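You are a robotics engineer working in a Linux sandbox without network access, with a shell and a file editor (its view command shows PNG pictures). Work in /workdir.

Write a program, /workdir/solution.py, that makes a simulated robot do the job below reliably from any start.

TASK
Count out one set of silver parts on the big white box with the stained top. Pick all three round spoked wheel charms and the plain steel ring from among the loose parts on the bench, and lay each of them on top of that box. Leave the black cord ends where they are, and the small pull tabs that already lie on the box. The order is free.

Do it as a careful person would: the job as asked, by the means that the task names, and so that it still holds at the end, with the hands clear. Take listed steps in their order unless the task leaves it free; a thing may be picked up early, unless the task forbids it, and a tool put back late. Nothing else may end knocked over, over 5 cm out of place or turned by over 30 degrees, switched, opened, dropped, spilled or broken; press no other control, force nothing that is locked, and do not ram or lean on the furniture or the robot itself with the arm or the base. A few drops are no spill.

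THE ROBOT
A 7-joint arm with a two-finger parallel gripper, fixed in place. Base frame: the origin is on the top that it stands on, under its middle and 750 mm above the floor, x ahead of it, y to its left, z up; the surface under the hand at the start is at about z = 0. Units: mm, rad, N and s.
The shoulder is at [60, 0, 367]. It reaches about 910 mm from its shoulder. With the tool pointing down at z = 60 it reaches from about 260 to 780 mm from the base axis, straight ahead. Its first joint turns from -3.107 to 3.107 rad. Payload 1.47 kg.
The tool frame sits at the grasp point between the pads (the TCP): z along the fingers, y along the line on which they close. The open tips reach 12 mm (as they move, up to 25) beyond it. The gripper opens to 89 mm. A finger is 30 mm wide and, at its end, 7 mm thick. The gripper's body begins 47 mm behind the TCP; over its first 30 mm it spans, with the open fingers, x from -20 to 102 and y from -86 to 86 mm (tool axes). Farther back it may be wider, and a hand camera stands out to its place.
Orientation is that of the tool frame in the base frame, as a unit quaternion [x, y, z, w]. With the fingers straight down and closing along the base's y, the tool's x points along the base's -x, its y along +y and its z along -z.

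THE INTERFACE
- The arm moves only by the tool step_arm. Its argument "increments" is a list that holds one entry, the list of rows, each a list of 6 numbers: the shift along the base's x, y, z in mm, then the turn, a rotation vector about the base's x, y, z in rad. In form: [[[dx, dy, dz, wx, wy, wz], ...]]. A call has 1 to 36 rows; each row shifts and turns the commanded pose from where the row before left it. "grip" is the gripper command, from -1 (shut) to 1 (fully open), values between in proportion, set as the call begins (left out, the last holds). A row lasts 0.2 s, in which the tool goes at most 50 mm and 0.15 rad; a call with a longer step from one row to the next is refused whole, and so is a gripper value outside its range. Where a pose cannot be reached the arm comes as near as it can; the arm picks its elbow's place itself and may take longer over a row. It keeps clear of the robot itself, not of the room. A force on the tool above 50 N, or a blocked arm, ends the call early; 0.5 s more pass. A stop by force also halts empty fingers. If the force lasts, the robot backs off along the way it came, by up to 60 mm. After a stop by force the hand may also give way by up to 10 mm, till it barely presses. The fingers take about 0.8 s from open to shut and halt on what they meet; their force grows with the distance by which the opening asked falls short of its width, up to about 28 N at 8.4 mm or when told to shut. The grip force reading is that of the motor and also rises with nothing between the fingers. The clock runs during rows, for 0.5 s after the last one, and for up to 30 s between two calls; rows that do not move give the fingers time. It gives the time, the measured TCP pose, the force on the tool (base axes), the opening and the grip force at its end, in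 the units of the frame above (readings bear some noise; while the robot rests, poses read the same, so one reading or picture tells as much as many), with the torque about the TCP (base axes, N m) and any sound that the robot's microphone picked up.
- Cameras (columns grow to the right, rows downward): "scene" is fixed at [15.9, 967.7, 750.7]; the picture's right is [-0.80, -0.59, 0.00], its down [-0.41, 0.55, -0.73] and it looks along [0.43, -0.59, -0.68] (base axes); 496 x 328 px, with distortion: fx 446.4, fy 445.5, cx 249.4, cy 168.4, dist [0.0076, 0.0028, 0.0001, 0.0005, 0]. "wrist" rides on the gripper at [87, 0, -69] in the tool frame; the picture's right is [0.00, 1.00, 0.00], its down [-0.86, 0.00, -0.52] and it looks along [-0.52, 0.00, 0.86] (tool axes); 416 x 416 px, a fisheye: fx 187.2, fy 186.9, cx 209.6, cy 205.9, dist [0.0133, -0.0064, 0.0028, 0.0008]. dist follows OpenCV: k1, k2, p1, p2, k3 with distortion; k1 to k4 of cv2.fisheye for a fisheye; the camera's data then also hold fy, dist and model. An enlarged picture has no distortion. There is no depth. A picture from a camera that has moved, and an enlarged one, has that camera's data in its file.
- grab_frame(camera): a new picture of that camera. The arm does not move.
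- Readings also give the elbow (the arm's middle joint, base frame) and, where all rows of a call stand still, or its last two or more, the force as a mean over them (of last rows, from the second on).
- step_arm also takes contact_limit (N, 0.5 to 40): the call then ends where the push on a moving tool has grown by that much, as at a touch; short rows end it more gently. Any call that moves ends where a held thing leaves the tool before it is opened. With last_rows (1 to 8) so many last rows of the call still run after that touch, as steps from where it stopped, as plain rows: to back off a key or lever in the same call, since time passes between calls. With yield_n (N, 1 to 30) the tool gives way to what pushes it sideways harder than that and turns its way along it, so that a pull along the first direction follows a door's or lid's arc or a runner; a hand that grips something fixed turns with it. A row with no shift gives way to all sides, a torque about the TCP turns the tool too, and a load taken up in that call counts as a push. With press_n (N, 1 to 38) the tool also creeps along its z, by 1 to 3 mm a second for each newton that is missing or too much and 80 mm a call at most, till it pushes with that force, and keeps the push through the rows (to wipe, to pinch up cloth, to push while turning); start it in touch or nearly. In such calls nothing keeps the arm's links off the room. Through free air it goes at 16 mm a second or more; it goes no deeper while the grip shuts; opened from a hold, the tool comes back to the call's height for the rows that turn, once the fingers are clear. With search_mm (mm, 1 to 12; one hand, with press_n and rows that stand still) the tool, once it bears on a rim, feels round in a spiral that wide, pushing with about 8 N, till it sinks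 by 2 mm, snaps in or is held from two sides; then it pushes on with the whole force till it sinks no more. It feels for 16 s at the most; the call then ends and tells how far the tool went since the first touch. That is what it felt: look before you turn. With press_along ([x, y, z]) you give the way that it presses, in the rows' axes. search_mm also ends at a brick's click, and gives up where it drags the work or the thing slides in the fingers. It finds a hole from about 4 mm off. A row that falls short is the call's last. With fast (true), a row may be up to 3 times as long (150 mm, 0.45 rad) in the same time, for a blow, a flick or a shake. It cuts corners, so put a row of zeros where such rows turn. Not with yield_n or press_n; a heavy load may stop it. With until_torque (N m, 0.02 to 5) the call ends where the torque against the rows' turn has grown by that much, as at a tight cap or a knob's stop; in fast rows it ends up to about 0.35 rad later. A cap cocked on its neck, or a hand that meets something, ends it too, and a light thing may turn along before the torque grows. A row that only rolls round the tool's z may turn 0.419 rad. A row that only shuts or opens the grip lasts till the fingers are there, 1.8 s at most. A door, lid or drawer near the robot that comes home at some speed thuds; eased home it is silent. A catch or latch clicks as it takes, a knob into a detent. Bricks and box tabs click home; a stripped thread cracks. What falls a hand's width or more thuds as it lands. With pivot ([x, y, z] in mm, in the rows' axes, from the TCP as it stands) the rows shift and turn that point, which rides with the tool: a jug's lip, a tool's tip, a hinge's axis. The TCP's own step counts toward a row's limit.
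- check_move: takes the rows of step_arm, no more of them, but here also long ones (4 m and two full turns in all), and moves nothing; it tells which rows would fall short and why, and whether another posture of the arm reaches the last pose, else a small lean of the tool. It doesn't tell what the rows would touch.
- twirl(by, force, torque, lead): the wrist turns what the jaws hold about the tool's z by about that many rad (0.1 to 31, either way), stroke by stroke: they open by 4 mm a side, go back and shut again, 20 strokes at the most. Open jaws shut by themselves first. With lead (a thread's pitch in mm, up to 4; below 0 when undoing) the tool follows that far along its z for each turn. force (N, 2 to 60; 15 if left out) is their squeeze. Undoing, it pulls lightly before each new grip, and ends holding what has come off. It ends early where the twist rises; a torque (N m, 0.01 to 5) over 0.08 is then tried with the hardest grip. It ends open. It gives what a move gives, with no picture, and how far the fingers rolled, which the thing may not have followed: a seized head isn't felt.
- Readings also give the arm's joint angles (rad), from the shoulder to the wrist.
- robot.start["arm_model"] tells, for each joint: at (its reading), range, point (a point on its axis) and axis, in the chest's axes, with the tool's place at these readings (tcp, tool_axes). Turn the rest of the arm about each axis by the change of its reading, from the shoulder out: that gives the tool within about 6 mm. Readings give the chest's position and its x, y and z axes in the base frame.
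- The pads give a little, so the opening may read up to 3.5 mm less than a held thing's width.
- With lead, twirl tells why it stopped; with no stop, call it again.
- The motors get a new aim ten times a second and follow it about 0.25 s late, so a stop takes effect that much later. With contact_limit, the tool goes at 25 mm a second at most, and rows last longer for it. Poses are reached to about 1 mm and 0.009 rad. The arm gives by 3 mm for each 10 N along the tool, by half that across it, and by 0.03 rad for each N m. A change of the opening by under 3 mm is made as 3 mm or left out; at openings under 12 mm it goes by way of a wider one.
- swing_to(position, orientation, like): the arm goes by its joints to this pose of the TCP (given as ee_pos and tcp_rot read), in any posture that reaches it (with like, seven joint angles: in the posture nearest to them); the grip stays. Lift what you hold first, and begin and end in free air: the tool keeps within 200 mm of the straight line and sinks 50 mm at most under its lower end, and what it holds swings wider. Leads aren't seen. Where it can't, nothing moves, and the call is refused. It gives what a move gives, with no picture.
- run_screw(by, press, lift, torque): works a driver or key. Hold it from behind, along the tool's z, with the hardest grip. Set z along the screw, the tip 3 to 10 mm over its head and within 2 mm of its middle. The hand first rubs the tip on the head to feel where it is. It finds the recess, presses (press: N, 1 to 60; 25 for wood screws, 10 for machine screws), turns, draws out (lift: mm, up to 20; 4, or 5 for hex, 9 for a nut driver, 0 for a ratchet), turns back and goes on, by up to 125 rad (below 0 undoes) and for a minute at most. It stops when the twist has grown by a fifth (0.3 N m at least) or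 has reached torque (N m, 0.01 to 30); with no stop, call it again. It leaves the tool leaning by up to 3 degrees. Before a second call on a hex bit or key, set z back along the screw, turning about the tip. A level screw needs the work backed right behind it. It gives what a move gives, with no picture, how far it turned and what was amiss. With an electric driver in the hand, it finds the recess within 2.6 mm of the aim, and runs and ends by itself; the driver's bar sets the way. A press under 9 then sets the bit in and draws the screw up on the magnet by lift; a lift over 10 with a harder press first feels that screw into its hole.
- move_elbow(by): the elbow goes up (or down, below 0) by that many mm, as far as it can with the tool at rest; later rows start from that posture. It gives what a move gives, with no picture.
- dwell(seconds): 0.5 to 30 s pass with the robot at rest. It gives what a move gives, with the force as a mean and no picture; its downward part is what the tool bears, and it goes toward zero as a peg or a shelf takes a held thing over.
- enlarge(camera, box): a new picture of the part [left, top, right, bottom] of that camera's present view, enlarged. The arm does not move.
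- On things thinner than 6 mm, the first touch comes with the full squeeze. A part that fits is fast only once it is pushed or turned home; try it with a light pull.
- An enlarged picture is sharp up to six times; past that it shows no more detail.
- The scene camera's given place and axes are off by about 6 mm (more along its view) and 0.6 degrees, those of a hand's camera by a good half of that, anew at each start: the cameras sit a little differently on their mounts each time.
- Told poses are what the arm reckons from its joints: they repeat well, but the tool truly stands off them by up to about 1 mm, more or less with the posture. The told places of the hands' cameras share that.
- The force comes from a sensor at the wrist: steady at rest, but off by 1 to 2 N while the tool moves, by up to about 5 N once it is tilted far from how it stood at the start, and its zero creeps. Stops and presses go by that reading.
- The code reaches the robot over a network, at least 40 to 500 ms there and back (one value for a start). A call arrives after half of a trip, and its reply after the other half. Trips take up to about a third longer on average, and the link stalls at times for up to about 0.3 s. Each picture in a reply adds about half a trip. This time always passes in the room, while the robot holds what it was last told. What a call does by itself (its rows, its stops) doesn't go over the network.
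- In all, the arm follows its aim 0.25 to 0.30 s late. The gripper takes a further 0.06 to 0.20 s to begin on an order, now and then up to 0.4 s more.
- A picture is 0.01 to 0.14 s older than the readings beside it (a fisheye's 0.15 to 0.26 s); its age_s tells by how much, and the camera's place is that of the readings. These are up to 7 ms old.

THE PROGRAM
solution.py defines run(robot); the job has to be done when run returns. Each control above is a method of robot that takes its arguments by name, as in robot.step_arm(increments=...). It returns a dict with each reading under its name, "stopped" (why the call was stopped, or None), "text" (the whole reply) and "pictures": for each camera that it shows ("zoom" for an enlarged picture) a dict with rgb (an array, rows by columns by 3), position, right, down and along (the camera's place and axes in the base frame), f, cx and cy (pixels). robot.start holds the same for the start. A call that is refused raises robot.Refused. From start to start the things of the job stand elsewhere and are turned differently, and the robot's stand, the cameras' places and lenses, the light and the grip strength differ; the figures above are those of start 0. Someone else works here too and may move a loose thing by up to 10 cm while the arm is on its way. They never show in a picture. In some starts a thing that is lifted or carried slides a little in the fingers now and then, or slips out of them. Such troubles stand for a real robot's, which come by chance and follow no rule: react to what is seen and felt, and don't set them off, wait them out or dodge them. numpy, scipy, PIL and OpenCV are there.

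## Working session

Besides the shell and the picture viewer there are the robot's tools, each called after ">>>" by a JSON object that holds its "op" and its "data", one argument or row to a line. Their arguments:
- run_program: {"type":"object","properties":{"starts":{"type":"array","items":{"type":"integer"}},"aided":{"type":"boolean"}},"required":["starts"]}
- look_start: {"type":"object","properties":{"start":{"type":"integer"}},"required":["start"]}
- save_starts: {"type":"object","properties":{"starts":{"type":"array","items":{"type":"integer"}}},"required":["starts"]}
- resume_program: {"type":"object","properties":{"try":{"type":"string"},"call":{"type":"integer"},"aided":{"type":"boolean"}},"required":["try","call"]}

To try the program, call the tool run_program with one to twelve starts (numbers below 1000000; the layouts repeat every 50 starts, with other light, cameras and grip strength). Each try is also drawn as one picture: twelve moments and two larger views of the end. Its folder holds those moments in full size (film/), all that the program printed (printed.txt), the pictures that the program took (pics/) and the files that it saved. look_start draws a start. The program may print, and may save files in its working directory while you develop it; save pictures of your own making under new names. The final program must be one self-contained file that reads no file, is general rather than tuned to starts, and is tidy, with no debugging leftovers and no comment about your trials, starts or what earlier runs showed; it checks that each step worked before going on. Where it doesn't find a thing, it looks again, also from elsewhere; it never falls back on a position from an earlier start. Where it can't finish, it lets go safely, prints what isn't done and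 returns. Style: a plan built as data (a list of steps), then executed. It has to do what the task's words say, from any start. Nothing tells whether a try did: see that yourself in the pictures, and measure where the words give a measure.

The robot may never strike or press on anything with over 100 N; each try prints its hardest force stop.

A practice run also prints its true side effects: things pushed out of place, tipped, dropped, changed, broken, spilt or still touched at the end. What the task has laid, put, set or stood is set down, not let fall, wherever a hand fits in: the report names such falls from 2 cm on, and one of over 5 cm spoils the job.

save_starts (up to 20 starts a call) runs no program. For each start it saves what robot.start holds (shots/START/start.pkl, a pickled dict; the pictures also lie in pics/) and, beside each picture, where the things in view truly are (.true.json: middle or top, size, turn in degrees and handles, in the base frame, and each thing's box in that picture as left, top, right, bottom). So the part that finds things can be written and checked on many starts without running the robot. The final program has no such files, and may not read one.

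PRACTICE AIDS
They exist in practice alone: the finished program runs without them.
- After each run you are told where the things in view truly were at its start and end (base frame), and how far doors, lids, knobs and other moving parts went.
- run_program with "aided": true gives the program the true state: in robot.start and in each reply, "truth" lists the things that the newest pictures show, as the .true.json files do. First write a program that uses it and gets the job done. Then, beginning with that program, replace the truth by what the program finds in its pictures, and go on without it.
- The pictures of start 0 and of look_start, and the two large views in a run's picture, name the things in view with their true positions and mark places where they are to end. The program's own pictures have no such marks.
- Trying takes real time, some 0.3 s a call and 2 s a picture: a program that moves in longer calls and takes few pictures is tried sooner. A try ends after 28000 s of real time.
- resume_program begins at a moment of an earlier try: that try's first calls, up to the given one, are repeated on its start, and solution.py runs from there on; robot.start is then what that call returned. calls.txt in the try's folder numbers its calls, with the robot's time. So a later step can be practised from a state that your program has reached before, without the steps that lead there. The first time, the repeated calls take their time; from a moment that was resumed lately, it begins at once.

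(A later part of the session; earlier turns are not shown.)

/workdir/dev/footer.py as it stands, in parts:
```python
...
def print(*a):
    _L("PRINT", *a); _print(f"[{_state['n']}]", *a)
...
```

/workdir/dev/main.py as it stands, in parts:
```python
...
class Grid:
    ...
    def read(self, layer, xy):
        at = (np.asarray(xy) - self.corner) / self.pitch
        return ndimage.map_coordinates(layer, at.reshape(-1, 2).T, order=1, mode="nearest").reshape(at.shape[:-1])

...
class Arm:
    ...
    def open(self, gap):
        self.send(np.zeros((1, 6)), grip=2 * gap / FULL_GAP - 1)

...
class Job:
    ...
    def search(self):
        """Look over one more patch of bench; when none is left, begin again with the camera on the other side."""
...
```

```bash
cd /workdir; grep -v "POSTURE\|near" runs/024_start57/log.txt | cut -c1-210 | sed -n 62,190p | grep -v " lay \[\| route \| grasp wheel"; grep -h "^\[6[6-8] " runs/024_start54/log.txt | cut -c1-400; sed -n 64,72p runs/024_start54/calls.txt
```

```text
[203 t=373.0] box [670.14 652.1    1.52] [-0.86  1.1 ]  tabs 422
[207 t=384.4] bench [405.45 356.63] 105 wh(405,356)s0.78e[ 1.7 -0.1] co(268,400) wh(303,546)s0.65e[ 1.4 -0.6] co(378,530)
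[210 t=399.9] send 32 {'contact_limit': 4} -> [405.63 356.97  23.5    1.09   0.  ] gap 46.7 F [0.1, -0.1, 0.1] 
[213 t=402.4] send 3 {'contact_limit': 4} -> [405.56 356.28  12.2    1.09  -0.  ] gap 46.7 F [-0.1, 0.0, 0.5] 
[214 t=404.5] send 7 {'contact_limit': 3} -> [405.36 356.78  -0.7    1.09  -0.  ] gap 46.7 F [-0.3, 0.2, 0.6] stopped in row 7: the force on the tool changed by as much a
[216 t=407.8] send 5 {'press_n': 4, 'grip': -1} -> [405.34 357.83   0.6    1.1    0.  ] gap 33.6 F [0.4, 0.9, 4.3] 
[218 t=413.8] send 8 {'contact_limit': 3} -> [587.07 580.96  94.29   0.83   0.26] gap 33.6 F [0.4, 0.1, 0.9] stopped in row 8: the force on the tool changed by as much a
[228 t=421.9] box [669.96 652.5    1.52] [-1.04  1.5 ] wh(585,581)s0.84e[ 1.1 -0.9] tabs 375
[232 t=432.9] bench [302.63 545.64] 105 wh(303,545)s0.82e[ 1.1 -0.2] co(378,530) co(268,400)
[235 t=449.7] send 32 {'contact_limit': 4} -> [303.11 545.2   26.     0.86   0.  ] gap 47.3 F [0.4, 0.2, 0.3] 
[238 t=452.2] send 3 {'contact_limit': 4} -> [303.09 545.9   11.7    0.86  -0.  ] gap 47.3 F [0.0, 0.1, 0.3] 
[239 t=454.2] send 7 {'contact_limit': 3} -> [302.04 545.72  -0.7    0.86   0.  ] gap 47.3 F [-0.2, 0.1, 1.1] stopped in row 7: the force on the tool changed by as much a
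[241 t=458.0] send 5 {'press_n': 4, 'grip': -1} -> [302.99 546.65   0.6    0.86   0.01] gap 33.6 F [0.5, -0.2, 5.5] 
[243 t=463.3] send 7 {'contact_limit': 3} -> [593.9  622.14  96.44   0.86   0.41] gap 33.6 F [0.2, -0.2, 0.6] stopped in row 7: the force on the tool changed by as much a
[253 t=472.0] box [670.04 652.73   1.52] [-0.96  1.73] wh(591,621)s0.85e[ 1.6 -0.5] wh(585,581)s0.81e[ 1.  -0.7] tabs 443
[257 t=482.9] bench [448. 608.] 145 wh(510,627)s0.76e[ 1.2 -0.2] co(379,530) co(268,400)
[261 t=489.2] bench [509.83 627.19] 105 wh(510,627)s0.80e[ 1.  -0.3] co(379,530) co(268,400)
[261 t=489.2] SLIDE (array([519.73, 628.36,  11.5 ,   3.25,  -0.52]), array([-135.23,  -36.23]))
[265 t=507.7] send 38 {'contact_limit': 4} -> [513.87 625.87  18.08   3.25  -0.52] gap 0.0 F [0.4, -0.4, -0.1] 
[266 t=509.5] send 7 {'contact_limit': 3} -> [520.12 627.59  11.06   3.25  -0.52] gap 0.0 F [0.4, -0.1, 0.3] stopped in row 5: the force on the tool changed by as much a
[267 t=516.3] send 31 {'press_n': 3, 'press_along': [0, 0, -1]} -> [384.04 593.75   7.68   3.25  -0.53] gap 0.0 F [3.2, 0.0, 4.5] 
[274 t=525.0] bench [442.35 609.15] 120 wh(440,609)s0.79e[ 0.5 -0.4] co(379,530) co(268,400)
[278 t=530.6] bench [440.45 609.39] 105 wh(440,609)s0.82e[ 1.1 -0.2] co(379,530) co(268,400)
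[278 t=530.6] SLIDE (array([440.7 , 623.64,   7.88,   1.52,   0.26]), array([-20.  , -34.64]))
[281 t=547.7] send 35 {'contact_limit': 4} -> [441.46 623.02  15.32   1.52   0.26] gap 0.0 F [-0.3, 0.1, 0.1] 
[282 t=549.2] send 5 {'contact_limit': 3} -> [440.6  623.88   7.51   1.52   0.26] gap 0.0 F [-0.2, 0.2, 0.7] stopped in row 4: the force on the tool changed by as much a
[283 t=552.1] send 11 {'press_n': 3, 'press_along': [0, 0, -1]} -> [421.33 589.65   7.43   1.52   0.26] gap 0.0 F [0.0, 1.4, 2.9] 
[290 t=561.5] bench [429.94 591.85] 120 wh(424,580)s0.79e[ 0.9 -0.3] co(379,530) co(268,400)
[294 t=567.2] bench [424.08 580.27] 105 wh(424,580)s0.81e[ 1.4 -0.4] co(379,530) co(268,400)
[297 t=583.1] send 32 {'contact_limit': 4} -> [423.23 580.58  25.6    1.31   0.  ] gap 47.3 F [0.1, 0.3, 0.1] 
[300 t=585.7] send 3 {'contact_limit': 4} -> [423.53 580.91  12.1    1.31  -0.  ] gap 47.3 F [0.2, 0.4, 0.3] 
[301 t=587.7] send 7 {'contact_limit': 3} -> [423.63 581.51  -0.7    1.31  -0.  ] gap 47.3 F [-0.4, 0.2, 1.4] stopped in row 7: the force on the tool changed by as much a
[303 t=591.5] send 5 {'press_n': 4, 'grip': -1} -> [424.74 581.93   0.7    1.3    0.  ] gap 33.9 F [0.7, 1.1, 2.9] 
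[305 t=597.0] send 8 {'contact_limit': 3} -> [629.19 566.07  97.3    1.3    0.42] gap 33.9 F [-0.3, 0.4, 0.7] stopped in row 7: the force on the tool changed by as much a
[315 t=605.5] box [670.34 652.72   1.52] [-0.66  1.72] wh(591,622)s0.82e[ 2.  -0.7] wh(585,581)s0.81e[ 1.2 -1. ] wh(627,566)s0.80e[ 1.7 -0.5] tabs 333
[319 t=617.1] bench [448. 584.] 145 co(379,530) co(268,400)
[323 t=624.2] bench [428. 360.] 145 co(379,530) co(268,400)
[327 t=631.6] bench [228. 568.] 145 co(379,530) co(268,400)
[331 t=638.8] bench [212. 340.] 145 co(268,400) co(379,530)
[335 t=646.0] bench [308. 740.] 145 co(268,400) co(379,530)
[339 t=654.3] bench [400. 156.] 145 co(268,400) co(379,530)
[343 t=660.9] bench [516. 164.] 145 co(268,400) co(379,530)
[347 t=670.0] bench [148. 748.] 145 co(268,400) co(379,530)
[351 t=676.4] bench [148. 520.] 145 co(268,400) co(379,530)
[357 t=688.2] bench [400. 660.] 145 co(378,531) st(479,777)s0.60e[3.2 1.3] co(268,400)
[361 t=694.4] bench [478.78 776.73] 105 st(480,777)s0.60e[2.4 1.2] co(378,531) co(268,400)
[361 t=694.4] grasp steel ring None
[361 t=694.4] SLIDE None
[361 t=694.4] PRINT count 1 steel ring on the box: the hand cannot get at a steel ring
[367 t=704.3] bench [479.59 776.78] 105 st(479,777)s0.56e[2.5 1.1] co(378,531) co(268,400)
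[367 t=704.3] grasp steel ring None
[367 t=704.3] SLIDE None
[367 t=704.3] PRINT count 1 steel ring on the box: the hand cannot get at a steel ring
[373 t=714.3] bench [479.5  776.87] 105 st(480,777)s0.58e[2.5 1.1] co(378,531) co(268,400)
[373 t=714.3] grasp steel ring None
[373 t=714.3] SLIDE None
[373 t=714.3] PRINT count 1 steel ring on the box: the hand cannot get at a steel ring
[379 t=723.9] bench [479.54 776.94] 105 st(480,777)s0.58e[2.5 1.2] co(378,531) co(268,400)
[379 t=723.9] grasp steel ring None
[379 t=723.9] SLIDE None
[379 t=723.9] PRINT count 1 steel ring on the box: the hand cannot get at a steel ring
[385 t=733.7] bench [479.52 776.82] 105 st(479,777)s0.60e[2.8 1.2] co(378,531) co(268,400)
[385 t=733.7] grasp steel ring None
[385 t=733.7] SLIDE None
[385 t=733.7] PRINT count 1 steel ring on the box: the hand cannot get at a steel ring
[391 t=745.2] bench [176. 216.] 145 st(479,777)s0.60e[2.8 1.2] co(378,531) co(268,400)
[395 t=752.2] bench [260. 396.] 145 co(269,400) st(479,777)s0.60e[2.8 1.2] co(378,531)
[399 t=760.0] bench [544. 136.] 145 co(526,263) co(269,400) st(479,777)s0.60e[2.8 1.2] co(378,531)
[405 t=767.8] box [669.6  652.13   1.52] [-1.4   1.13] wh(585,581)s0.85e[ 1.5 -0.7] wh(591,621)s0.84e[ 2.1 -0.4] wh(627,565)s0.83e[ 1.9 -0.2] tabs 434
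[406 t=777.4] GO FAILED to [433.01 567.29 260.    -1.61   0.  ] at [510.57 549.65 277.13  -0.39   0.14] az 0.8841334906104353 wrist 624.7638863863992 J [1.033, 1.134, -0.487, 0.408, 0.309, 1.592, 1.232] elbow [
[406 t=777.4] PRINT count 1 steel ring on the box: the hand did not get there
[412 t=783.0] bench [428. 396.] 145 co(379,530) co(526,263) co(269,400) st(479,777)s0.60e[2.8 1.2]
[418 t=795.1] bench [260. 608.] 145 co(378,531) co(526,263) co(269,400) st(479,777)s0.60e[2.8 1.2]
[422 t=803.6] bench [528. 164.] 145 co(378,531) co(269,400) st(479,777)s0.60e[2.8 1.2]
[426 t=811.8] bench [452. 700.] 145 st(479,776)s0.56e[2.8 1.5] co(378,531) co(269,400)
[426 t=811.8] PRINT Not done: count 1 steel ring on the box
[427 t=820.2] PRINT steel ring: 0 of 1 on the box - the job is not done
[427 t=820.2] PRINT wheel charm: 3 of 3 on the box
[66 t=132.4] send 5 {'press_n': 4, 'grip': -1} -> [332.5  357.2    0.9    1.09   0.  ] gap 22.8 F [0.9, -0.8, 3.2] 
[68 t=138.1] send 8 {'contact_limit': 3} -> [580.65 563.32 105.91   1.09   0.21] gap 4.0 F [-0.2, 0.1, 1.1] stopped in row 3: the force on the tool changed by as much a
[68 t=138.1] PRINT lay steel ring 1 of 1 on the box: the fingers did not touch down at the expected height
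64 128.4 s step_arm
65 129.9 s step_arm
66 132.4 s step_arm
67 136.7 s step_arm
68 138.1 s step_arm
69 139.5 s dwell
70 140.9 s step_arm
71 143.0 s step_arm
72 144.9 s step_arm
```

View /workdir/runs/024_start57/film.png

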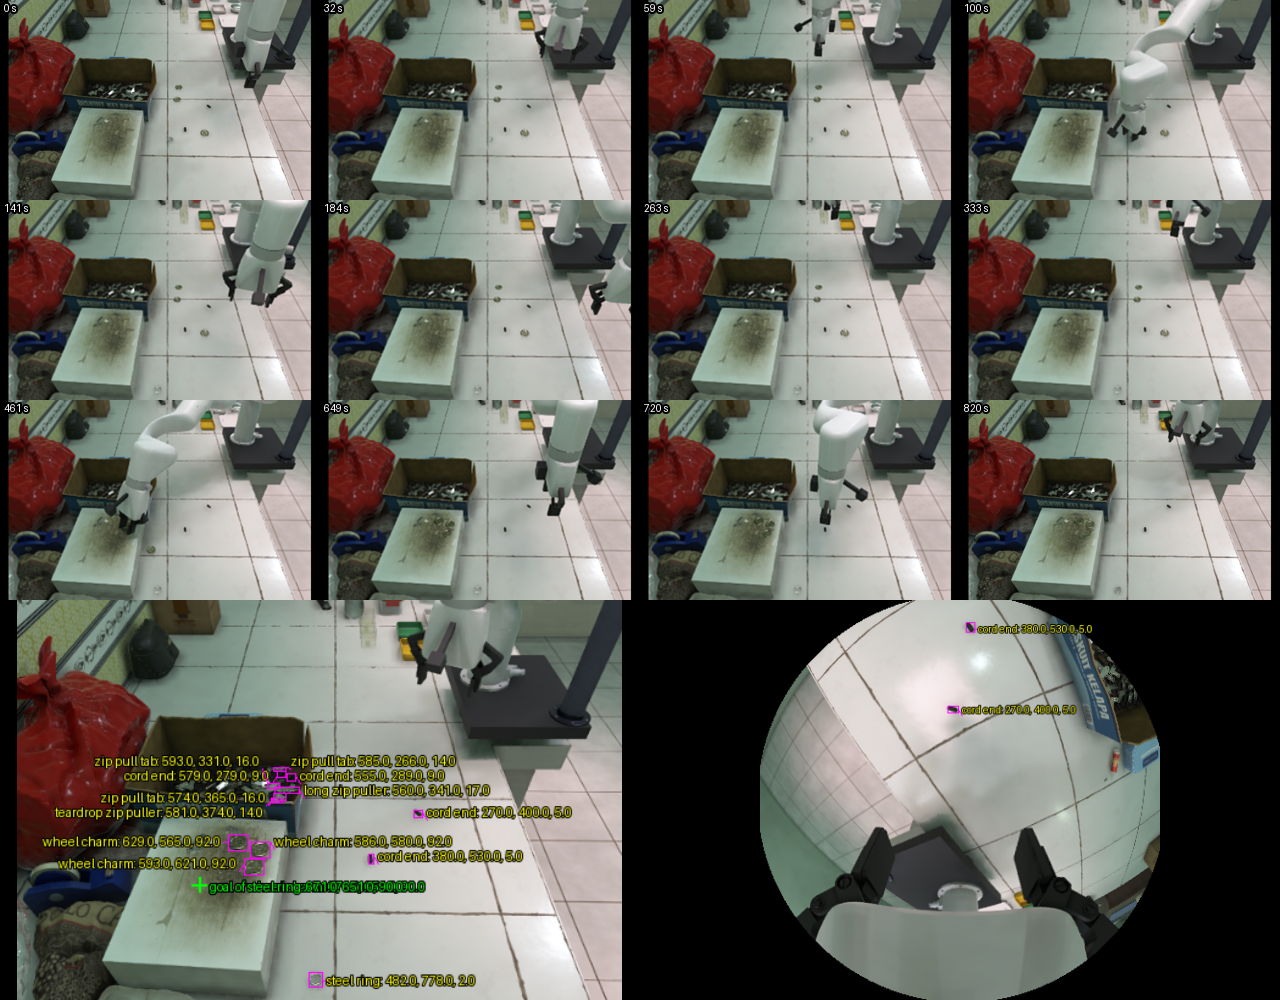

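```bash
cd /workdir; cat > dev/t29.py <<'E'
import glob,re,numpy as np
num=r'[-+]?\d+\.?\d*'
for f in sorted(glob.glob('runs/*/log.txt')):
    L=open(f).read().splitlines(); known=[]
    for i,l in enumerate(L):
        if ' send ' in l and 'held thing left' in l:
            p=np.array([float(x) for x in re.findall(num,l.split('->')[1].split(']')[0])])
            row=re.search(r'row (\d+)',l)[1]; n=re.search(r'send (\d+)',l)[1]
            g=[x for x in L[:i] if ' grasp ' in x][-1]; kind='wh' if 'wheel' in g else 'st'
            before=[x for x in L[:i] if '] bench ' in x][-1]
            old=[np.array([float(a),float(b)]) for a,b in re.findall(kind+r'\((-?\d+),(-?\d+)\)',before)]
            bb=[x for x in L[:i] if '] box ' in x][-1]
            old+=[np.array([float(a),float(b)]) for a,b in re.findall(kind+r'\((-?\d+),(-?\d+)\)',bb)]
            new=None
            for x in L[i:]:
                if '] bench ' in x or '] box ' in x:
                    c=[np.array([float(a),float(b)]) for a,b in re.findall(kind+r'\((-?\d+),(-?\d+)\)',x)]
                    c=[q for q in c if all(np.linalg.norm(q-o)>14 for o in old)]
                    if c: new=c[0]; where=x.split()[2]; break
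            r=[x for x in L[:i] if ' route ' in x]
            print(f.split('/')[1],kind,f'row {row}/{n}','hand',p.round(1).tolist(),'->',None if new is None else (where,new.tolist(),(new-p[:2]).round().tolist()), 'crest',[eval(r[-1].split('route')[1])[-2][:2]] if r else '')
E
python dev/t29.py
```

```text
012_start11 st row 13/13 hand [573.4, 556.1, 106.7, 1.3, 0.2] -> ('bench', [535.0, 568.0], [-38.0, 12.0]) crest [[472.8, 556.6]]
012_start4 st row 5/13 hand [415.5, 481.9, 16.2, 1.4, 0.1] -> ('bench', [405.0, 426.0], [-10.0, -56.0]) crest [[466.6, 556.7]]
012_start4 wh row 13/13 hand [600.7, 568.1, 110.2, 1.3, 0.4] -> ('box', [605.0, 584.0], [4.0, 16.0]) crest [[457.7, 568.6]]
012_start8 st row 14/15 hand [548.6, 389.2, 104.4, 0.6, -0.0] -> ('bench', [570.0, 477.0], [21.0, 88.0]) crest [[516.6, 447.0]]
012_start8 wh row 11/15 hand [474.3, 410.8, 101.5, 0.5, -0.0] -> ('bench', [478.0, 425.0], [4.0, 14.0]) crest [[473.5, 412.9]]
015_start11 wh row 7/19 hand [413.2, 488.1, 18.5, 1.3, 0.3, 0.0] -> ('bench', [397.0, 425.0], [-16.0, -63.0]) crest [[451.2, 654.4]]
018_start11 st row 4/10 hand [474.2, 649.6, 18.7, 0.8, 0.3] -> ('bench', [447.0, 598.0], [-27.0, -52.0]) crest [[478.7, 658.1]]
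019_start0 wh row 12/12 hand [586.1, 605.0, 108.5, 0.9, 0.4] -> ('box', [580.0, 609.0], [-6.0, 4.0]) crest [[486.7, 651.8]]
019_start10 wh row 14/19 hand [490.6, 677.8, 54.9, 0.8, 0.6] -> ('bench', [494.0, 664.0], [3.0, -14.0]) crest [[490.7, 677.8]]
019_start5 st row 10/14 hand [539.4, 451.9, 59.8, 0.6, 0.0] -> ('bench', [535.0, 440.0], [-4.0, -12.0]) crest [[539.6, 452.2]]
019_start5 wh row 16/16 hand [614.1, 344.2, 104.8, 0.5, 0.0] -> ('bench', [545.0, 402.0], [-69.0, 58.0]) crest [[547.2, 462.5]]
019_start5 wh row 17/18 hand [622.7, 398.3, 103.8, 0.5, -0.0] -> ('bench', [559.0, 457.0], [-64.0, 59.0]) crest [[548.3, 483.0]]
020_start16 st row 11/11 hand [604.3, 349.4, 102.2, 0.6, -0.0] -> ('bench', [547.0, 416.0], [-57.0, 67.0]) crest [[552.8, 511.9]]
020_start16 wh row 18/21 hand [554.1, 449.1, 104.5, 0.5, -0.0] -> ('bench', [379.0, 443.0], [-175.0, -6.0]) crest [[549.5, 456.9]]
020_start17 st row 8/21 hand [262.0, 457.7, 14.7, 1.1, 0.0] -> ('bench', [220.0, 422.0], [-42.0, -36.0]) crest [[427.4, 644.7]]
020_start17 st row 16/16 hand [581.2, 585.1, 108.1, 0.8, 0.3] -> ('bench', [435.0, 549.0], [-146.0, -36.0]) crest [[426.6, 655.1]]
020_start17 wh row 13/13 hand [593.7, 617.3, 108.9, 0.8, 0.4] -> ('box', [600.0, 611.0], [6.0, -6.0]) crest [[486.1, 642.2]]
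020_start18 st row 8/18 hand [416.4, 343.5, 178.4, -0.2, 0.0] -> ('bench', [417.0, 523.0], [1.0, 179.0]) crest [[569.0, 569.2]]
020_start18 wh row 4/16 hand [390.8, 425.2, 18.3, 0.8, 0.2] -> ('box', [591.0, 619.0], [200.0, 194.0]) crest [[476.4, 631.2]]
022_start17 st row 12/23 hand [314.7, 530.9, 17.2, 0.8, 0.2] -> ('bench', [277.0, 489.0], [-38.0, -42.0]) crest [[496.0, 681.1]]
022_start17 st row 8/14 hand [486.1, 674.8, 21.1, 0.8, 0.5] -> ('bench', [439.0, 634.0], [-47.0, -41.0]) crest [[494.8, 682.5]]
022_start17 wh row 5/13 hand [445.7, 579.2, 16.5, 0.8, 0.3] -> ('box', [590.0, 648.0], [144.0, 69.0]) crest [[474.8, 673.2]]
023_start16 wh row 15/15 hand [529.9, 366.2, 104.2, 0.7, -0.0] -> ('box', [519.0, 347.0], [-11.0, -19.0]) crest [[513.6, 536.0]]
024_start52 wh row 11/11 hand [597.8, 332.3, 103.1, 0.6, -0.0] -> ('box', [599.0, 351.0], [1.0, 19.0]) crest [[583.6, 483.0]]
024_start55 wh row 9/14 hand [570.0, 468.3, 40.4, 0.6, 0.2] -> ('box', [608.0, 344.0], [38.0, -124.0]) crest [[569.0, 470.3]]
024_start57 st row 8/10 hand [500.7, 637.4, 108.2, 0.8, 0.4] -> ('bench', [479.0, 777.0], [-22.0, 140.0]) crest [[476.2, 657.1]]
024_start57 wh row 18/18 hand [582.7, 582.0, 108.4, 0.8, 0.3] -> ('box', [585.0, 581.0], [2.0, -1.0]) crest [[480.9, 657.8]]
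024_start58 st row 8/17 hand [460.1, 417.6, 14.0, 0.4, -0.0] -> ('bench', [396.0, 382.0], [-64.0, -36.0]) crest [[564.0, 476.1]]
```

```bash
cd /workdir; grep -h " route " runs/0{19,20,22,24}_*/log.txt | grep -c . ; grep " route .*180.0" runs/0{19,20,22,24}_*/log.txt | cut -c1-260; grep -v "POSTURE\|near\|send" runs/020_start18/log.txt | cut -c1-230 | sed -n 5,16p; cat dev/t20.py
```

```text
135
runs/020_start14/log.txt:[37 t=63.4] route [[380.5, 411.6, 16.0, 0.6, 0.0], [380.5, 411.6, 180.0, 0.6, 0.0], [584.1, 331.3, 180.0, 0.6, 0.0], [584.1, 331.3, 106.0, 0.6, 0.0]]
runs/020_start18/log.txt:[57 t=102.8] route [[382.4, 293.1, 16.0, -0.5, 0.0], [382.4, 293.1, 180.0, -0.5, 0.0], [569.0, 569.2, 180.0, 0.8, 0.3], [581.6, 583.2, 109.9, 0.8, 0.3]]
runs/024_start66/log.txt:[146 t=249.3] route [[290.3, 257.6, 16.0, 1.8, 0.0], [290.3, 257.6, 180.0, 1.8, 0.0], [702.2, 303.2, 180.0, 1.0, 0.0], [702.2, 303.2, 106.0, 1.0, 0.0]]
[22 t=33.0] bench [240. 484.] 145 co(270,405) wh(393,469)s0.83e[-0.6 -4.4] wh(348,321)s0.76e[-0.  -5.3] st(383,297)s0.68e[-0.4 -5.8] co(381,535)
[26 t=42.5] bench [516. 168.] 145 co(270,405) wh(393,469)s0.83e[-0.6 -4.4] wh(348,321)s0.76e[-0.  -5.3] st(383,297)s0.68e[-0.4 -5.8] co(381,535)
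[30 t=51.7] bench [288. 256.] 145 wh(349,320)s0.83e[-0.8 -4.1] wh(362,230)s0.78e[-0.3 -4.5] st(383,295)s0.85e[-0.4 -4.5] co(270,405) wh(393,469)s0.83e[-0.6 -4.4] co(381,535)
[48 t=87.1] mount [-0.32  2.45 -0.92] [-0.16  0.14 -0.11] 0.22 6
[53 t=93.9] box [670.37 653.68   1.52] [-0.63  2.68]  tabs 456
[57 t=102.8] bench [383.39 295.46] 105 wh(347,318)s0.85e[ 0.5 -1.9] wh(361,227)s0.74e[ 0.7 -1.6] st(382,293)s0.76e[ 0.6 -2.1] co(270,405) wh(393,469)s0.83e[-0.6 -4.4] co(381,535)
[57 t=102.8] lay [581.56 583.23  93.88   0.84   0.26]
[57 t=102.8] grasp steel ring [382.36 293.08   0.    -0.47   0.  ]
[57 t=102.8] route [[382.4, 293.1, 16.0, -0.5, 0.0], [382.4, 293.1, 180.0, -0.5, 0.0], [569.0, 569.2, 180.0, 0.8, 0.3], [581.6, 583.2, 109.9, 0.8, 0.3]]
[67 t=133.4] HEARD ['heard: thud']
[67 t=133.4] PRINT lay steel ring 1 of 1 on the box: stopped in row 8: the held thing left the tool; the commanded pose is now the measured one
[74 t=141.3] box [670.04 653.64   1.52] [-0.96  2.64]  tabs 481
from t15 import *
import main
for run,s in (('../runs/012_start4',4),('../runs/012_start8',8)):
    W=world(run,10); room=roomf(s); box0=W.box.copy()
    base=[Thing(CORD_END,room(*p)[:2],BENCH,1) for p in ((270,400),(380,530))]
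    for kind,p,lv in ((RING,(535,568),0),(RING,(537,610),0),(RING,(540,660),0),(RING,(530,660),0),(RING,(542,710),0),(RING,(533,535),0),(CHARM,(530,570),0),(CHARM,(532,620),0),(CHARM,(535,680),0),(CHARM,(527,525),0),(CHARM,(495,390),0),(RING,(510,390),0),(RING,(505,480),0),(CHARM,(480,740),0),(CHARM,(300,750),0),(CHARM,(560,570),90),(RING,(558,660),90),(CHARM,(600,520),90)):
        part=Thing(kind,room(*p)[:2],float(lv),1); W.things=base+[part]
        W.box=box0.copy(); ov=RADIUS[kind]-outside_box(W.box,part.xy)
        if ov>0 and not lv: W.box[:2]+=min(ov,5)*around(72)[outside_box(W.box,part.xy+around(72)).argmin()]
        out=[]
        for rolls in ([0],):
            main.ROLLS=rolls; t0=time.time(); r=W.plan_slide(part)
            out.append('None' if r is None else f"{np.degrees(r[0][3:]).round()} inset {15*np.cos(r[0][4])-np.sign(r[0][4])*(r[0][:2]-part.xy)@heading(r[0][3]):.1f} cl {W.clearance(r[0][None],part,0.0,care=TIGHT)[0]:.1f} {r[1].round()}")
        print(kind[:2],p,lv,' | '.join(out),round(time.time()-t0,1))
```

```bash
cd /workdir; ls; ls dev; wc -l dev/main.py; sed -n 1,420p dev/main.py
```

```text
dev
pics
runs
shots
solution.py
start0
base.py
blobs.pkl
box0.py
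ds.py
exp.py
footer.py
m.py
m1.png
m2.png
main.py
main_v3.py
main_v4.py
main_v5.py
meas.py
mk.sh
mont.py
t1.py
t10.py
t11.py
t12.py
t13.py
t14.py
t15.py
t16.py
t17.py
t18.py
t19.py
t2.py
t20.py
t21.py
t22.py
t23.py
t24.py
t25.py
t26.py
t27.py
t28.py
t29.py
t3.py
t4.py
t5.py
t6.py
t7.py
t8.py
t9.py
tab.py
vis.py
1051 dev/main.py
"""Lay the three wheel charms and the steel ring on top of the stained white box.

Lengths are in mm and angles in rad, in the base frame. A hand pose is the array
[x, y, z, yaw, lean]: the middle of the fingertips, the heading of the hand's camera side,
and how far the fingers point out towards that side.
"""
from collections import namedtuple
from functools import lru_cache, partial
from itertools import cycle, islice, product

import cv2
import numpy as np
from scipy import ndimage, optimize
from scipy.spatial.transform import Rotation

CHARM, RING, CORD_END = "wheel charm", "steel ring", "cord end"
WANTED = {RING: 1, CHARM: 3}
RADIUS = {CHARM: 16.5, RING: 11.5, CORD_END: 12.0}
LEAST_SCORE = {CHARM: 0.33, RING: 0.42}
PART_HEIGHT = 4.0
BENCH, BOX_TOP = 0.0, 90.0
BOX_SIZE = np.array([300.0, 240.0])
BOX_BORDER = 15.0          # parts have to lie wholly inside this border of the top
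CLUTTER_HEIGHT = 135.0     # taken for whatever is neither bare bench nor the box
CLUTTER_OVERHANG = 0.35    # how far its walls may lean out unseen, for each mm of height
LAYER_STEP = 55.0          # the clutter is mapped at the bench and at two heights this far apart

SHOULDER = np.array([60.0, 0.0, 367.0])
WRIST_REACH = 642.0
WRIST_BACK, WRIST_ASIDE = 270.7, 76.0  # the wrist joint's place from the fingertips
WRIST_RADIUS = 60.0
MAX_TWIST = 2.8
FULL_GAP = 88.9
TIP = 24.0                 # from the TCP to the fingertips
HALF_FINGER = 15.0
CAMERA_OFFSET = 87.0       # from the fingers' axis
TRAVEL_HEIGHT = 180.0
SURVEY_HEIGHT = 260.0
BOX_VIEW_HEIGHT = 300.0
NEAR = 25.0                # height of the last look before a touch
LIFT = 16.0                # parts are carried this low, so that a slip does no harm
BRUSH_HEIGHT = 13.0        # above all that lies flat, below the top of a part that stands on its edge
SEARCH_RANGE = 480.0       # from the box, by way of bare bench
GRASP_PLAY, RELEASE_PLAY = 14.0, 10.0
CALIBRATION_STANCES = [(-2.3, (0, 0)), (-0.8, (0, 110)), (-0.8, (0, -110)),  # twist, and shift in the hand's axes
                       (0.8, (80, 0)), (0.8, (-110, 0)), (2.3, (0, 0))]

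Thing = namedtuple("Thing", "kind xy level score")
Step = namedtuple("Step", "name act done tries vital", defaults=[False])
Care = namedtuple("Care", "margin overhang")  # the gap kept from walls, and the share of unseen overhang allowed for
WARY, TIGHT, BY_FEEL = Care(6.0, 1.0), Care(2.0, 1.0), Care(-2.0, 0.25)


class Setback(Exception):
    """A move or a look did not turn out as it should have."""


# ---------------------------------------------------------------- geometry

def length(vectors):
    return np.linalg.norm(vectors, axis=-1)


def heading(angle):
    return np.stack([np.cos(angle), np.sin(angle)], -1)


def turned(angle):
    return np.array([heading(angle), heading(angle + np.pi / 2)]).T


def around(count):
    return heading(np.arange(count) * 2 * np.pi / count)


def azimuth(xy):
    return np.arctan2(xy[..., 1] - SHOULDER[1], xy[..., 0] - SHOULDER[0])


def stretch(xy):
    return length(xy[..., :2] - SHOULDER[:2])


def at_height(xy, z):
    return np.concatenate([xy, np.full(xy.shape[:-1] + (1,), z)], -1)


def outside_box(box, xy):
    """How far these points lie outside the box's outline; negative inside it."""
    beyond = np.abs((xy - box[:2]) @ turned(box[2])) - BOX_SIZE / 2
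    return length(np.maximum(beyond, 0)) + np.minimum(beyond.max(-1), 0)


def box_points(box, shares):
    """Points of the box's top, given as shares from -1 to 1 of its length and width."""
    return box[:2] + (np.asarray(shares) * BOX_SIZE / 2) @ turned(box[2]).T


def tool_axes(poses):
    """The tool's x, y and z axes as columns."""
    c, s = np.cos(poses[..., 3]), np.sin(poses[..., 3])
    up, out = np.cos(poses[..., 4]), np.sin(poses[..., 4])
    rows = [[c * up, s, c * out], [s * up, -c, s * out], [out, 0 * c, -up]]
    return np.stack([np.stack(row, -1) for row in rows], -2)


def resting(xy, level, yaw, lean=0.0):
    """The pose in which the fingertips just touch that level."""
    return np.array([*xy, level + HALF_FINGER * abs(np.sin(lean)), yaw, lean])


def shifted(poses, xy=(0, 0), up=0.0):
    return poses + [*xy, up, 0, 0]


def backed(poses, height):
    """The poses drawn back along the fingers, though never on a shallow slope, until they are at least that high."""
    fingers = tool_axes(poses)[..., 2]
    run = -fingers[..., :2] / np.maximum(-fingers[..., 2:], length(fingers[..., :2])[..., None] / 0.6)
    rise = np.maximum(height - poses[..., 2:3], 0)
    return np.concatenate([poses[..., :2] + run * rise, poses[..., 2:3] + rise, poses[..., 3:]], -1)


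def sampled(poses, step, turn):
    path = [poses[0]]
    for a, b in zip(poses, poses[1:]):
        count = int(max(length((b - a)[:3]) / step, length((b - a)[3:]) / turn)) + 1
        path.extend(np.linspace(a, b, count + 1)[1:])


def wrist_place(poses):
    fingers = tool_axes(poses)[..., 2]
    outward = at_height(heading(azimuth(poses)), 0.0)
    outward -= fingers * (outward * fingers).sum(-1, keepdims=True)
    return poses[..., :3] - WRIST_BACK * fingers - WRIST_ASIDE * outward / length(outward)[..., None]


def in_reach(poses):
    wrist = wrist_place(poses)
    return ((length(wrist - SHOULDER) <= WRIST_REACH) & (stretch(wrist) >= 130)
            & (np.abs(poses[..., 3] - azimuth(poses)) <= MAX_TWIST))


def viewpoint(xy, height, twist=0.0, lean=0.0):
    """The pose within reach that comes nearest to holding the fingertips above xy."""
    pose = np.array([*xy, height, azimuth(xy) + twist, lean])
    outward = heading(azimuth(pose))
    pose = shifted(pose, outward * max(300 - stretch(pose), 0))
    while stretch(pose) > 500 and not in_reach(shifted(pose, 10 * outward)):
        pose = shifted(pose, -10 * outward)
    return pose


@lru_cache
def hand_skin(gap, load):
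    """Points on the hand, and on a held disc of radius load, in tool axes from the fingertips."""
    half, knuckle = gap / 2, 62 + 0.27 * gap
    fingers = [(0, 15, half + 7, 6), (12, 15, half + 9, 10), (25, 17, half + 20, 14),
               (38, 20, (half + 20 + knuckle) / 2, 14), (50, 20, knuckle, 14), (70, 20, knuckle, 14)]
    cuts = [(depth, -wide, wide, side * half, side * outer, pitch)
            for depth, wide, outer, pitch in fingers for side in (1, -1)]
    cuts += [(depth, back, front, -wide, wide, 18) for depth, back, front, wide in
             [(54, -25, 25, 52), (80, -31, 31, 52), (105, -37, 37, 52), (140, -37, 37, 52), (174, -55, 55, 55),
              (101, -58, -37, 25), (139, -58, -37, 25), (69, 72, 107, 14), (93, 37, 107, 14), (117, 37, 107, 14)]]
    points = [(x, y, -depth) for depth, x0, x1, y0, y1, pitch in cuts
              for x in np.linspace(x0, x1, int(abs(x1 - x0) / pitch) + 2)
              for y in np.linspace(y0, y1, int(abs(y1 - y0) / pitch) + 2) if x in (x0, x1) or y in (y0, y1)]
    return np.vstack([points, at_height(load * around(12), -PART_HEIGHT / 2)])


# ---------------------------------------------------------------- pictures

class Grid:
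    """A level square of cells; the first index runs along x, the second along y."""

    def __init__(self, centre, half, pitch):
        self.pitch = pitch
        self.corner = np.asarray(centre, float) - half
        steps = np.arange(0.0, 2 * half + pitch / 2, pitch)
        self.xy = self.corner + np.stack(np.meshgrid(steps, steps, indexing="ij"), -1)

    def read(self, layer, xy):
        at = (np.asarray(xy) - self.corner) / self.pitch
        return ndimage.map_coordinates(layer, at.reshape(-1, 2).T, order=1, mode="nearest").reshape(at.shape[:-1])

    def distance(self, mask):
        """Each cell's distance from the mask; negative inside it."""
        return (ndimage.distance_transform_edt(~mask) - ndimage.distance_transform_edt(mask)) * self.pitch

    def morph(self, mask, operation, radius):
        size = 2 * round(radius / self.pitch) + 1
        disc = cv2.getStructuringElement(cv2.MORPH_ELLIPSE, (size, size))
        return cv2.morphologyEx(mask.astype(np.uint8), operation, disc) > 0


class View:
    """A picture and its camera, corrected by a mounting error (shift and turn in the camera's axes)."""

    def __init__(self, picture, mount_error=np.zeros(6), mask_hand=False):
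        self.picture, self.mask_hand = picture, mask_hand
        axes = np.array([picture[k] for k in ("right", "down", "along")], float).T
        self.place = picture["position"] + axes @ mount_error[:3]
        self.axes = axes @ Rotation.from_rotvec(mount_error[3:]).as_matrix()

    def local(self, points):
        return (points - self.place) @ self.axes

    def on_level(self, local, z):
        ray = self.axes @ local
        return (self.place + ray * (z - self.place[2]) / ray[2])[:2]

    def moved_along_rays(self, xy, z, new_z):
        return self.place[:2] + (xy - self.place[:2]) * (self.place[2] - new_z) / (self.place[2] - z)

    def pixels(self, local):
        camera = self.picture
        side = length(local[..., :2]) + 1e-9
        k = camera.get("dist", np.zeros(4))
        if camera.get("model") == "fisheye":
            r = np.arctan2(side, local[..., 2])
            r = r * np.polyval([k[3], k[2], k[1], k[0], 1], r * r)
        else:
            r = side / np.maximum(local[..., 2], 1e-3)
            r = r * np.polyval([k[1], k[0], 1], np.minimum(r * r, 2))
        focal = [camera["f"], camera.get("fy", camera["f"])]
        return local[..., :2] * (r / side)[..., None] * focal + [camera["cx"], camera["cy"]]

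    def shows(self, points):
        local = self.local(points)
        uv = self.pixels(local)
        seen = ((uv >= 1) & (uv <= np.array(self.picture["rgb"].shape[1::-1]) - 2)).all(-1)
        seen &= local[..., 2] > 0.5 * length(local)
        return seen & (local[..., 1] < 0.06 * local[..., 2]) if self.mask_hand else seen

    def from_above(self, grid, z):
        """The level z as seen from straight above, and which of its cells the picture shows."""
        points = at_height(grid.xy, z)
        uv = self.pixels(self.local(points)).clip(-9, 9999).astype(np.float32)
        top = cv2.remap(self.picture["rgb"].astype(np.float32), uv, None, cv2.INTER_LINEAR,
                        borderMode=cv2.BORDER_REPLICATE)
        return top + 4, self.shows(points)


def white_balanced(top, seen):
    shade = top.mean(-1)
    return top / np.median(top[seen & (shade >= np.percentile(shade[seen], 60))], axis=0)


def edge_field(top, pitch, blur, faint):
    """Edge directions as doubled angles, of length near 1 wherever the contrast per mm beats faint."""
    gx, gy = np.gradient(cv2.GaussianBlur(np.log(top), (0, 0), blur / pitch), pitch, axis=(0, 1))
    field = ((gx + 1j * gy) ** 2).mean(-1)
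    return field / (np.abs(field) + faint ** 2)


def match(layer, kernel):
    """The mean agreement of the layer with the kernel laid on each cell."""
    kernel = kernel / np.abs(kernel).sum()
    sides = (np.real, np.imag) if np.iscomplexobj(layer) else (np.real,)
    return sum(cv2.filter2D(side(layer).astype(np.float32), -1, side(kernel).astype(np.float32),
                            borderType=cv2.BORDER_CONSTANT) for side in sides)


def distinct(things):
    """One finding for each place: a charm's rim or a cord end's outline can also pass for a ring."""
    kept = []
    for thing in sorted(things, key=lambda thing: ((CHARM, CORD_END, RING).index(thing.kind), -thing.score)):
        if all(length(thing.xy - other.xy) > 15 for other in kept):
            kept.append(thing)
    return kept


def find_parts(view, centre, radius, level):
    """The charms and rings near centre, known by their circular edges and a charm's spokes."""
    grid = Grid(centre, radius + 20, 0.5)
    top, seen = view.from_above(grid, level + PART_HEIGHT / 2)
    field = edge_field(top, grid.pitch, 0.45, 0.03) * seen
    offset = Grid((0, 0), 18, grid.pitch).xy @ [1, 1j]
    distance, angle = np.abs(offset), np.angle(offset)

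    def circling(inner, outer, sectors):
        band = (distance >= inner) & (distance <= outer)
        sector = np.floor((angle + np.pi) / (2 * np.pi) * sectors) % sectors
        each = np.sort([match(field, (band & (sector == k)) * np.exp(2j * angle)) for k in range(sectors)], axis=0)
        return (each.mean(0) + each[:2].mean(0)) / 2

    scores = {CHARM: 0.6 * circling(12, 17.5, 6) - 0.5 * circling(4.5, 9, 1), RING: circling(7.5, 12.2, 6)}
    shade, parts = top.mean(-1), []
    for kind, score in scores.items():
        peaks = (score == ndimage.maximum_filter(score, 25)) & (score > LEAST_SCORE[kind]) & seen
        for peak in zip(*np.nonzero(peaks)):
            away = length(grid.xy - grid.xy[peak])
            is_glare = shade[away < 5].mean() > 1.15 * np.percentile(shade[(away > 14) & (away < 17)], 75)
            if kind == CHARM or not is_glare:
                weight = np.maximum(score - 0.8 * score[peak], 0) * (away < 4)
                parts.append(Thing(kind, np.tensordot(weight, grid.xy, 2) / weight.sum(), level, float(score[peak])))
    return [part for part in distinct(parts) if length(part.xy - centre) <= radius]


def find_cord_ends(view, centre, radius):
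    """The small black lumps on the bench near centre."""
    grid = Grid(centre, radius + 20, 1.0)
    top, seen = view.from_above(grid, BENCH + PART_HEIGHT)
    shade = cv2.GaussianBlur(top.mean(-1), (0, 0), 1)
    dark = grid.morph(seen & (shade < 0.42 * ndimage.grey_closing(shade, 25)), cv2.MORPH_OPEN, 2)
    labels, count = ndimage.label(dark)
    lumps = [grid.xy[labels == k + 1] for k in range(count)]
    return [Thing(CORD_END, cells.mean(0), BENCH, 1.0) for cells in lumps
            if 50 < len(cells) < 500 and length(cells.mean(0) - centre) <= radius]


def find_upright_parts(view, centre, radius):
    """The middle and the facing of each dull oblong near centre that may be a part standing on its edge."""
    grid = Grid(centre, radius + 60, 1.0)
    top, seen = view.from_above(grid, BENCH + BRUSH_HEIGHT)
    shade = cv2.GaussianBlur(top.min(-1), (0, 0), 0.8)
    dark = shade < 0.72 * ndimage.grey_closing(cv2.medianBlur(shade, 5), 35)
    dark &= shade < 0.8 * cv2.medianBlur(shade.clip(0, 255).astype(np.uint8), 51)
    offset, widened = Grid((0, 0), 28, grid.pitch).xy, np.uint8(grid.morph(dark | ~seen, cv2.MORPH_DILATE, 1))
    for normal in around(120)[:60]:  # long straight marks are joints in the bench
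        line = (np.abs(offset @ normal) < 0.5) & (length(offset) <= 28)
        dark &= cv2.morphologyEx(widened, cv2.MORPH_OPEN, np.uint8(line)) == 0
    labels, count = ndimage.label(grid.morph(grid.morph(dark, cv2.MORPH_OPEN, 1), cv2.MORPH_CLOSE, 5))
    for blob in (labels == k + 1 for k in range(count)):
        cells, colour = grid.xy[blob], top[blob].mean(0)
        if len(cells) > 90 and colour.max() < 1.6 * colour.min() and length(cells.mean(0) - centre) <= radius:
            across, along = np.linalg.eigh(np.cov(cells.T))[1].T
            if 22 <= np.ptp(cells @ along) <= 45:
                yield cells.mean(0), across


def find_tabs(view, box, centre, radius):
    """Points of the box's top that are greyer or far sharper than the stain around them."""
    grid = Grid(centre, radius, 1.0)
    top, seen = view.from_above(grid, BOX_TOP + 1)
    brown = cv2.GaussianBlur(np.log(top[..., 0] / top[..., 2]), (0, 0), 2)[::2, ::2]
    gx, gy = np.gradient(cv2.GaussianBlur(np.log(top.mean(-1)), (0, 0), 0.8))
    sharp = np.sqrt(cv2.GaussianBlur(gx ** 2 + gy ** 2, (0, 0), 2.5))[::2, ::2]
    tab = (ndimage.median_filter(brown, 17) - brown > 0.07) | (sharp > 2.4 * ndimage.median_filter(sharp, 17) + 0.01)
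    tab &= (seen & (outside_box(box, grid.xy) < -BOX_BORDER))[::2, ::2]
    return grid.xy[::2, ::2][ndimage.binary_opening(tab, np.ones((2, 2)))]


def find_bare_bench(view, grid, box):
    """The cells in which this view shows pale, colourless bench, or only a small thing lying on it."""
    top, seen = view.from_above(grid, BENCH)
    seen &= length(grid.xy - view.place[:2]) < 1.6 * view.place[2]
    for z in np.linspace(BENCH, BOX_TOP, 5):
        seen &= outside_box(box, view.moved_along_rays(grid.xy, BENCH, z)) > 0
    top = white_balanced(top, seen)
    shade = top.mean(-1)
    bare = seen & (shade > 0.35) & (length(top / shade[..., None] - 1) < 0.13)
    bare = grid.morph(grid.morph(bare, cv2.MORPH_OPEN, 12), cv2.MORPH_CLOSE, 20)
    return grid.morph(bare, cv2.MORPH_OPEN, 32)


def spot_box(view, centre, radius):
    """The pose (x, y, turn) at which a pale rectangle of the box's size most clearly has a brown middle, or None."""
    grid = Grid(centre, radius, 6.0)
    top, seen = view.from_above(grid, BOX_TOP)
    top = white_balanced(top, seen)
    shade = top.mean(-1)
    brown = ((top[..., 0] - top[..., 2]) / shade).clip(-0.3, 0.3)
    pale = seen & (shade > 0.3)
    field = edge_field(top, grid.pitch, 4.0, 0.006) * seen
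    offset = Grid((0, 0), 180, grid.pitch).xy
    candidates = []
    for turn in np.radians(np.arange(0, 180, 3)):
        beyond = np.abs(offset @ turned(turn)) - BOX_SIZE / 2
        out = beyond.max(-1)
        edges = (np.abs(out) < 5) * np.where(beyond[..., 0] > beyond[..., 1], 1, -1) * np.exp(2j * turn)
        stain = (match(brown, out < -65) - match(brown, (out < -8) & (out > -35))) / 0.06
        score = match(field, edges).clip(0) * stain.clip(0, 1) * match(pale, out < -8) ** 4
        best = np.unravel_index(score.argmax(), score.shape)
        candidates.append((score[best], np.array([*grid.xy[best], turn])))
    score, box = max(candidates, key=lambda candidate: candidate[0])
    return box if score > 0.3 else None


def fit_box(view, guess):
    """The guess moved onto the edges of the box's top, or None unless all four of them show."""
    grid = Grid(guess[:2], 240, 1.0)
    top, seen = view.from_above(grid, BOX_TOP)
    field = ndimage.gaussian_filter(edge_field(top, grid.pitch, 1.2, 0.02) * seen, 1.2)
    normals, offsets, shifts = around(4), np.arange(-40, 41), np.arange(-30, 30.1, 0.5)
    outline = normals[:, None] + np.linspace(-0.88, 0.88, 60)[:, None] * normals[:, None, ::-1]
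    lines = outline + offsets[:, None, None, None] * normals[:, None] / (BOX_SIZE / 2)
    fits = []
    for turn in guess[2] + np.radians(np.arange(-5, 5.1, 0.2)):
        across = np.exp(2j * turn) * (normals @ [1, 1j])[:, None] ** 2
        profiles = (grid.read(field, box_points(np.r_[guess[:2], turn], lines)) * across.conj()).real.mean(-1).T
        for scale in np.linspace(0.94, 1.06, 25):  # an error in the camera's height changes the apparent size
            grown = (scale - 1) * BOX_SIZE / 2
            pairs = np.array([[np.interp(grown[k] + side * shifts, offsets, profiles[k + 1 - side]) for side in (1, -1)]
                              for k in (0, 1)])
            best = pairs.sum(1).argmax(1)
            middle = guess[:2] + turned(turn) @ shifts[best]
            fits.append((pairs[(0, 1), :, best], np.r_[view.place[:2] + (middle - view.place[:2]) / scale, turn]))
    support, box = max(fits, key=lambda fit: fit[0].sum())
    return box if support.min() > 0.15 and support.mean() > 0.45 else None


def fit_mount(sightings):
    """The hand camera's mounting error that makes sightings (picture, ray, z) of one point agree, and their spread."""
    def scatter(error):
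        places = np.array([View(picture, error).on_level(ray, z) for picture, ray, z in sightings])
        return (places - places.mean(0)).ravel()

    usual = np.array([3.0, 3.0, 6.0, 0.006, 0.006, 0.006])
    error = optimize.least_squares(lambda e: np.r_[scatter(e) / 0.5, e / usual], np.zeros(6), x_scale=usual).x
    return error, np.abs(scatter(error)).max()


# ---------------------------------------------------------------- what is known, and the moves it allows

class World:
    def __init__(self):
        self.grid = Grid(SHOULDER[:2], 1000, 4.0)
        self.mount_error = None
```

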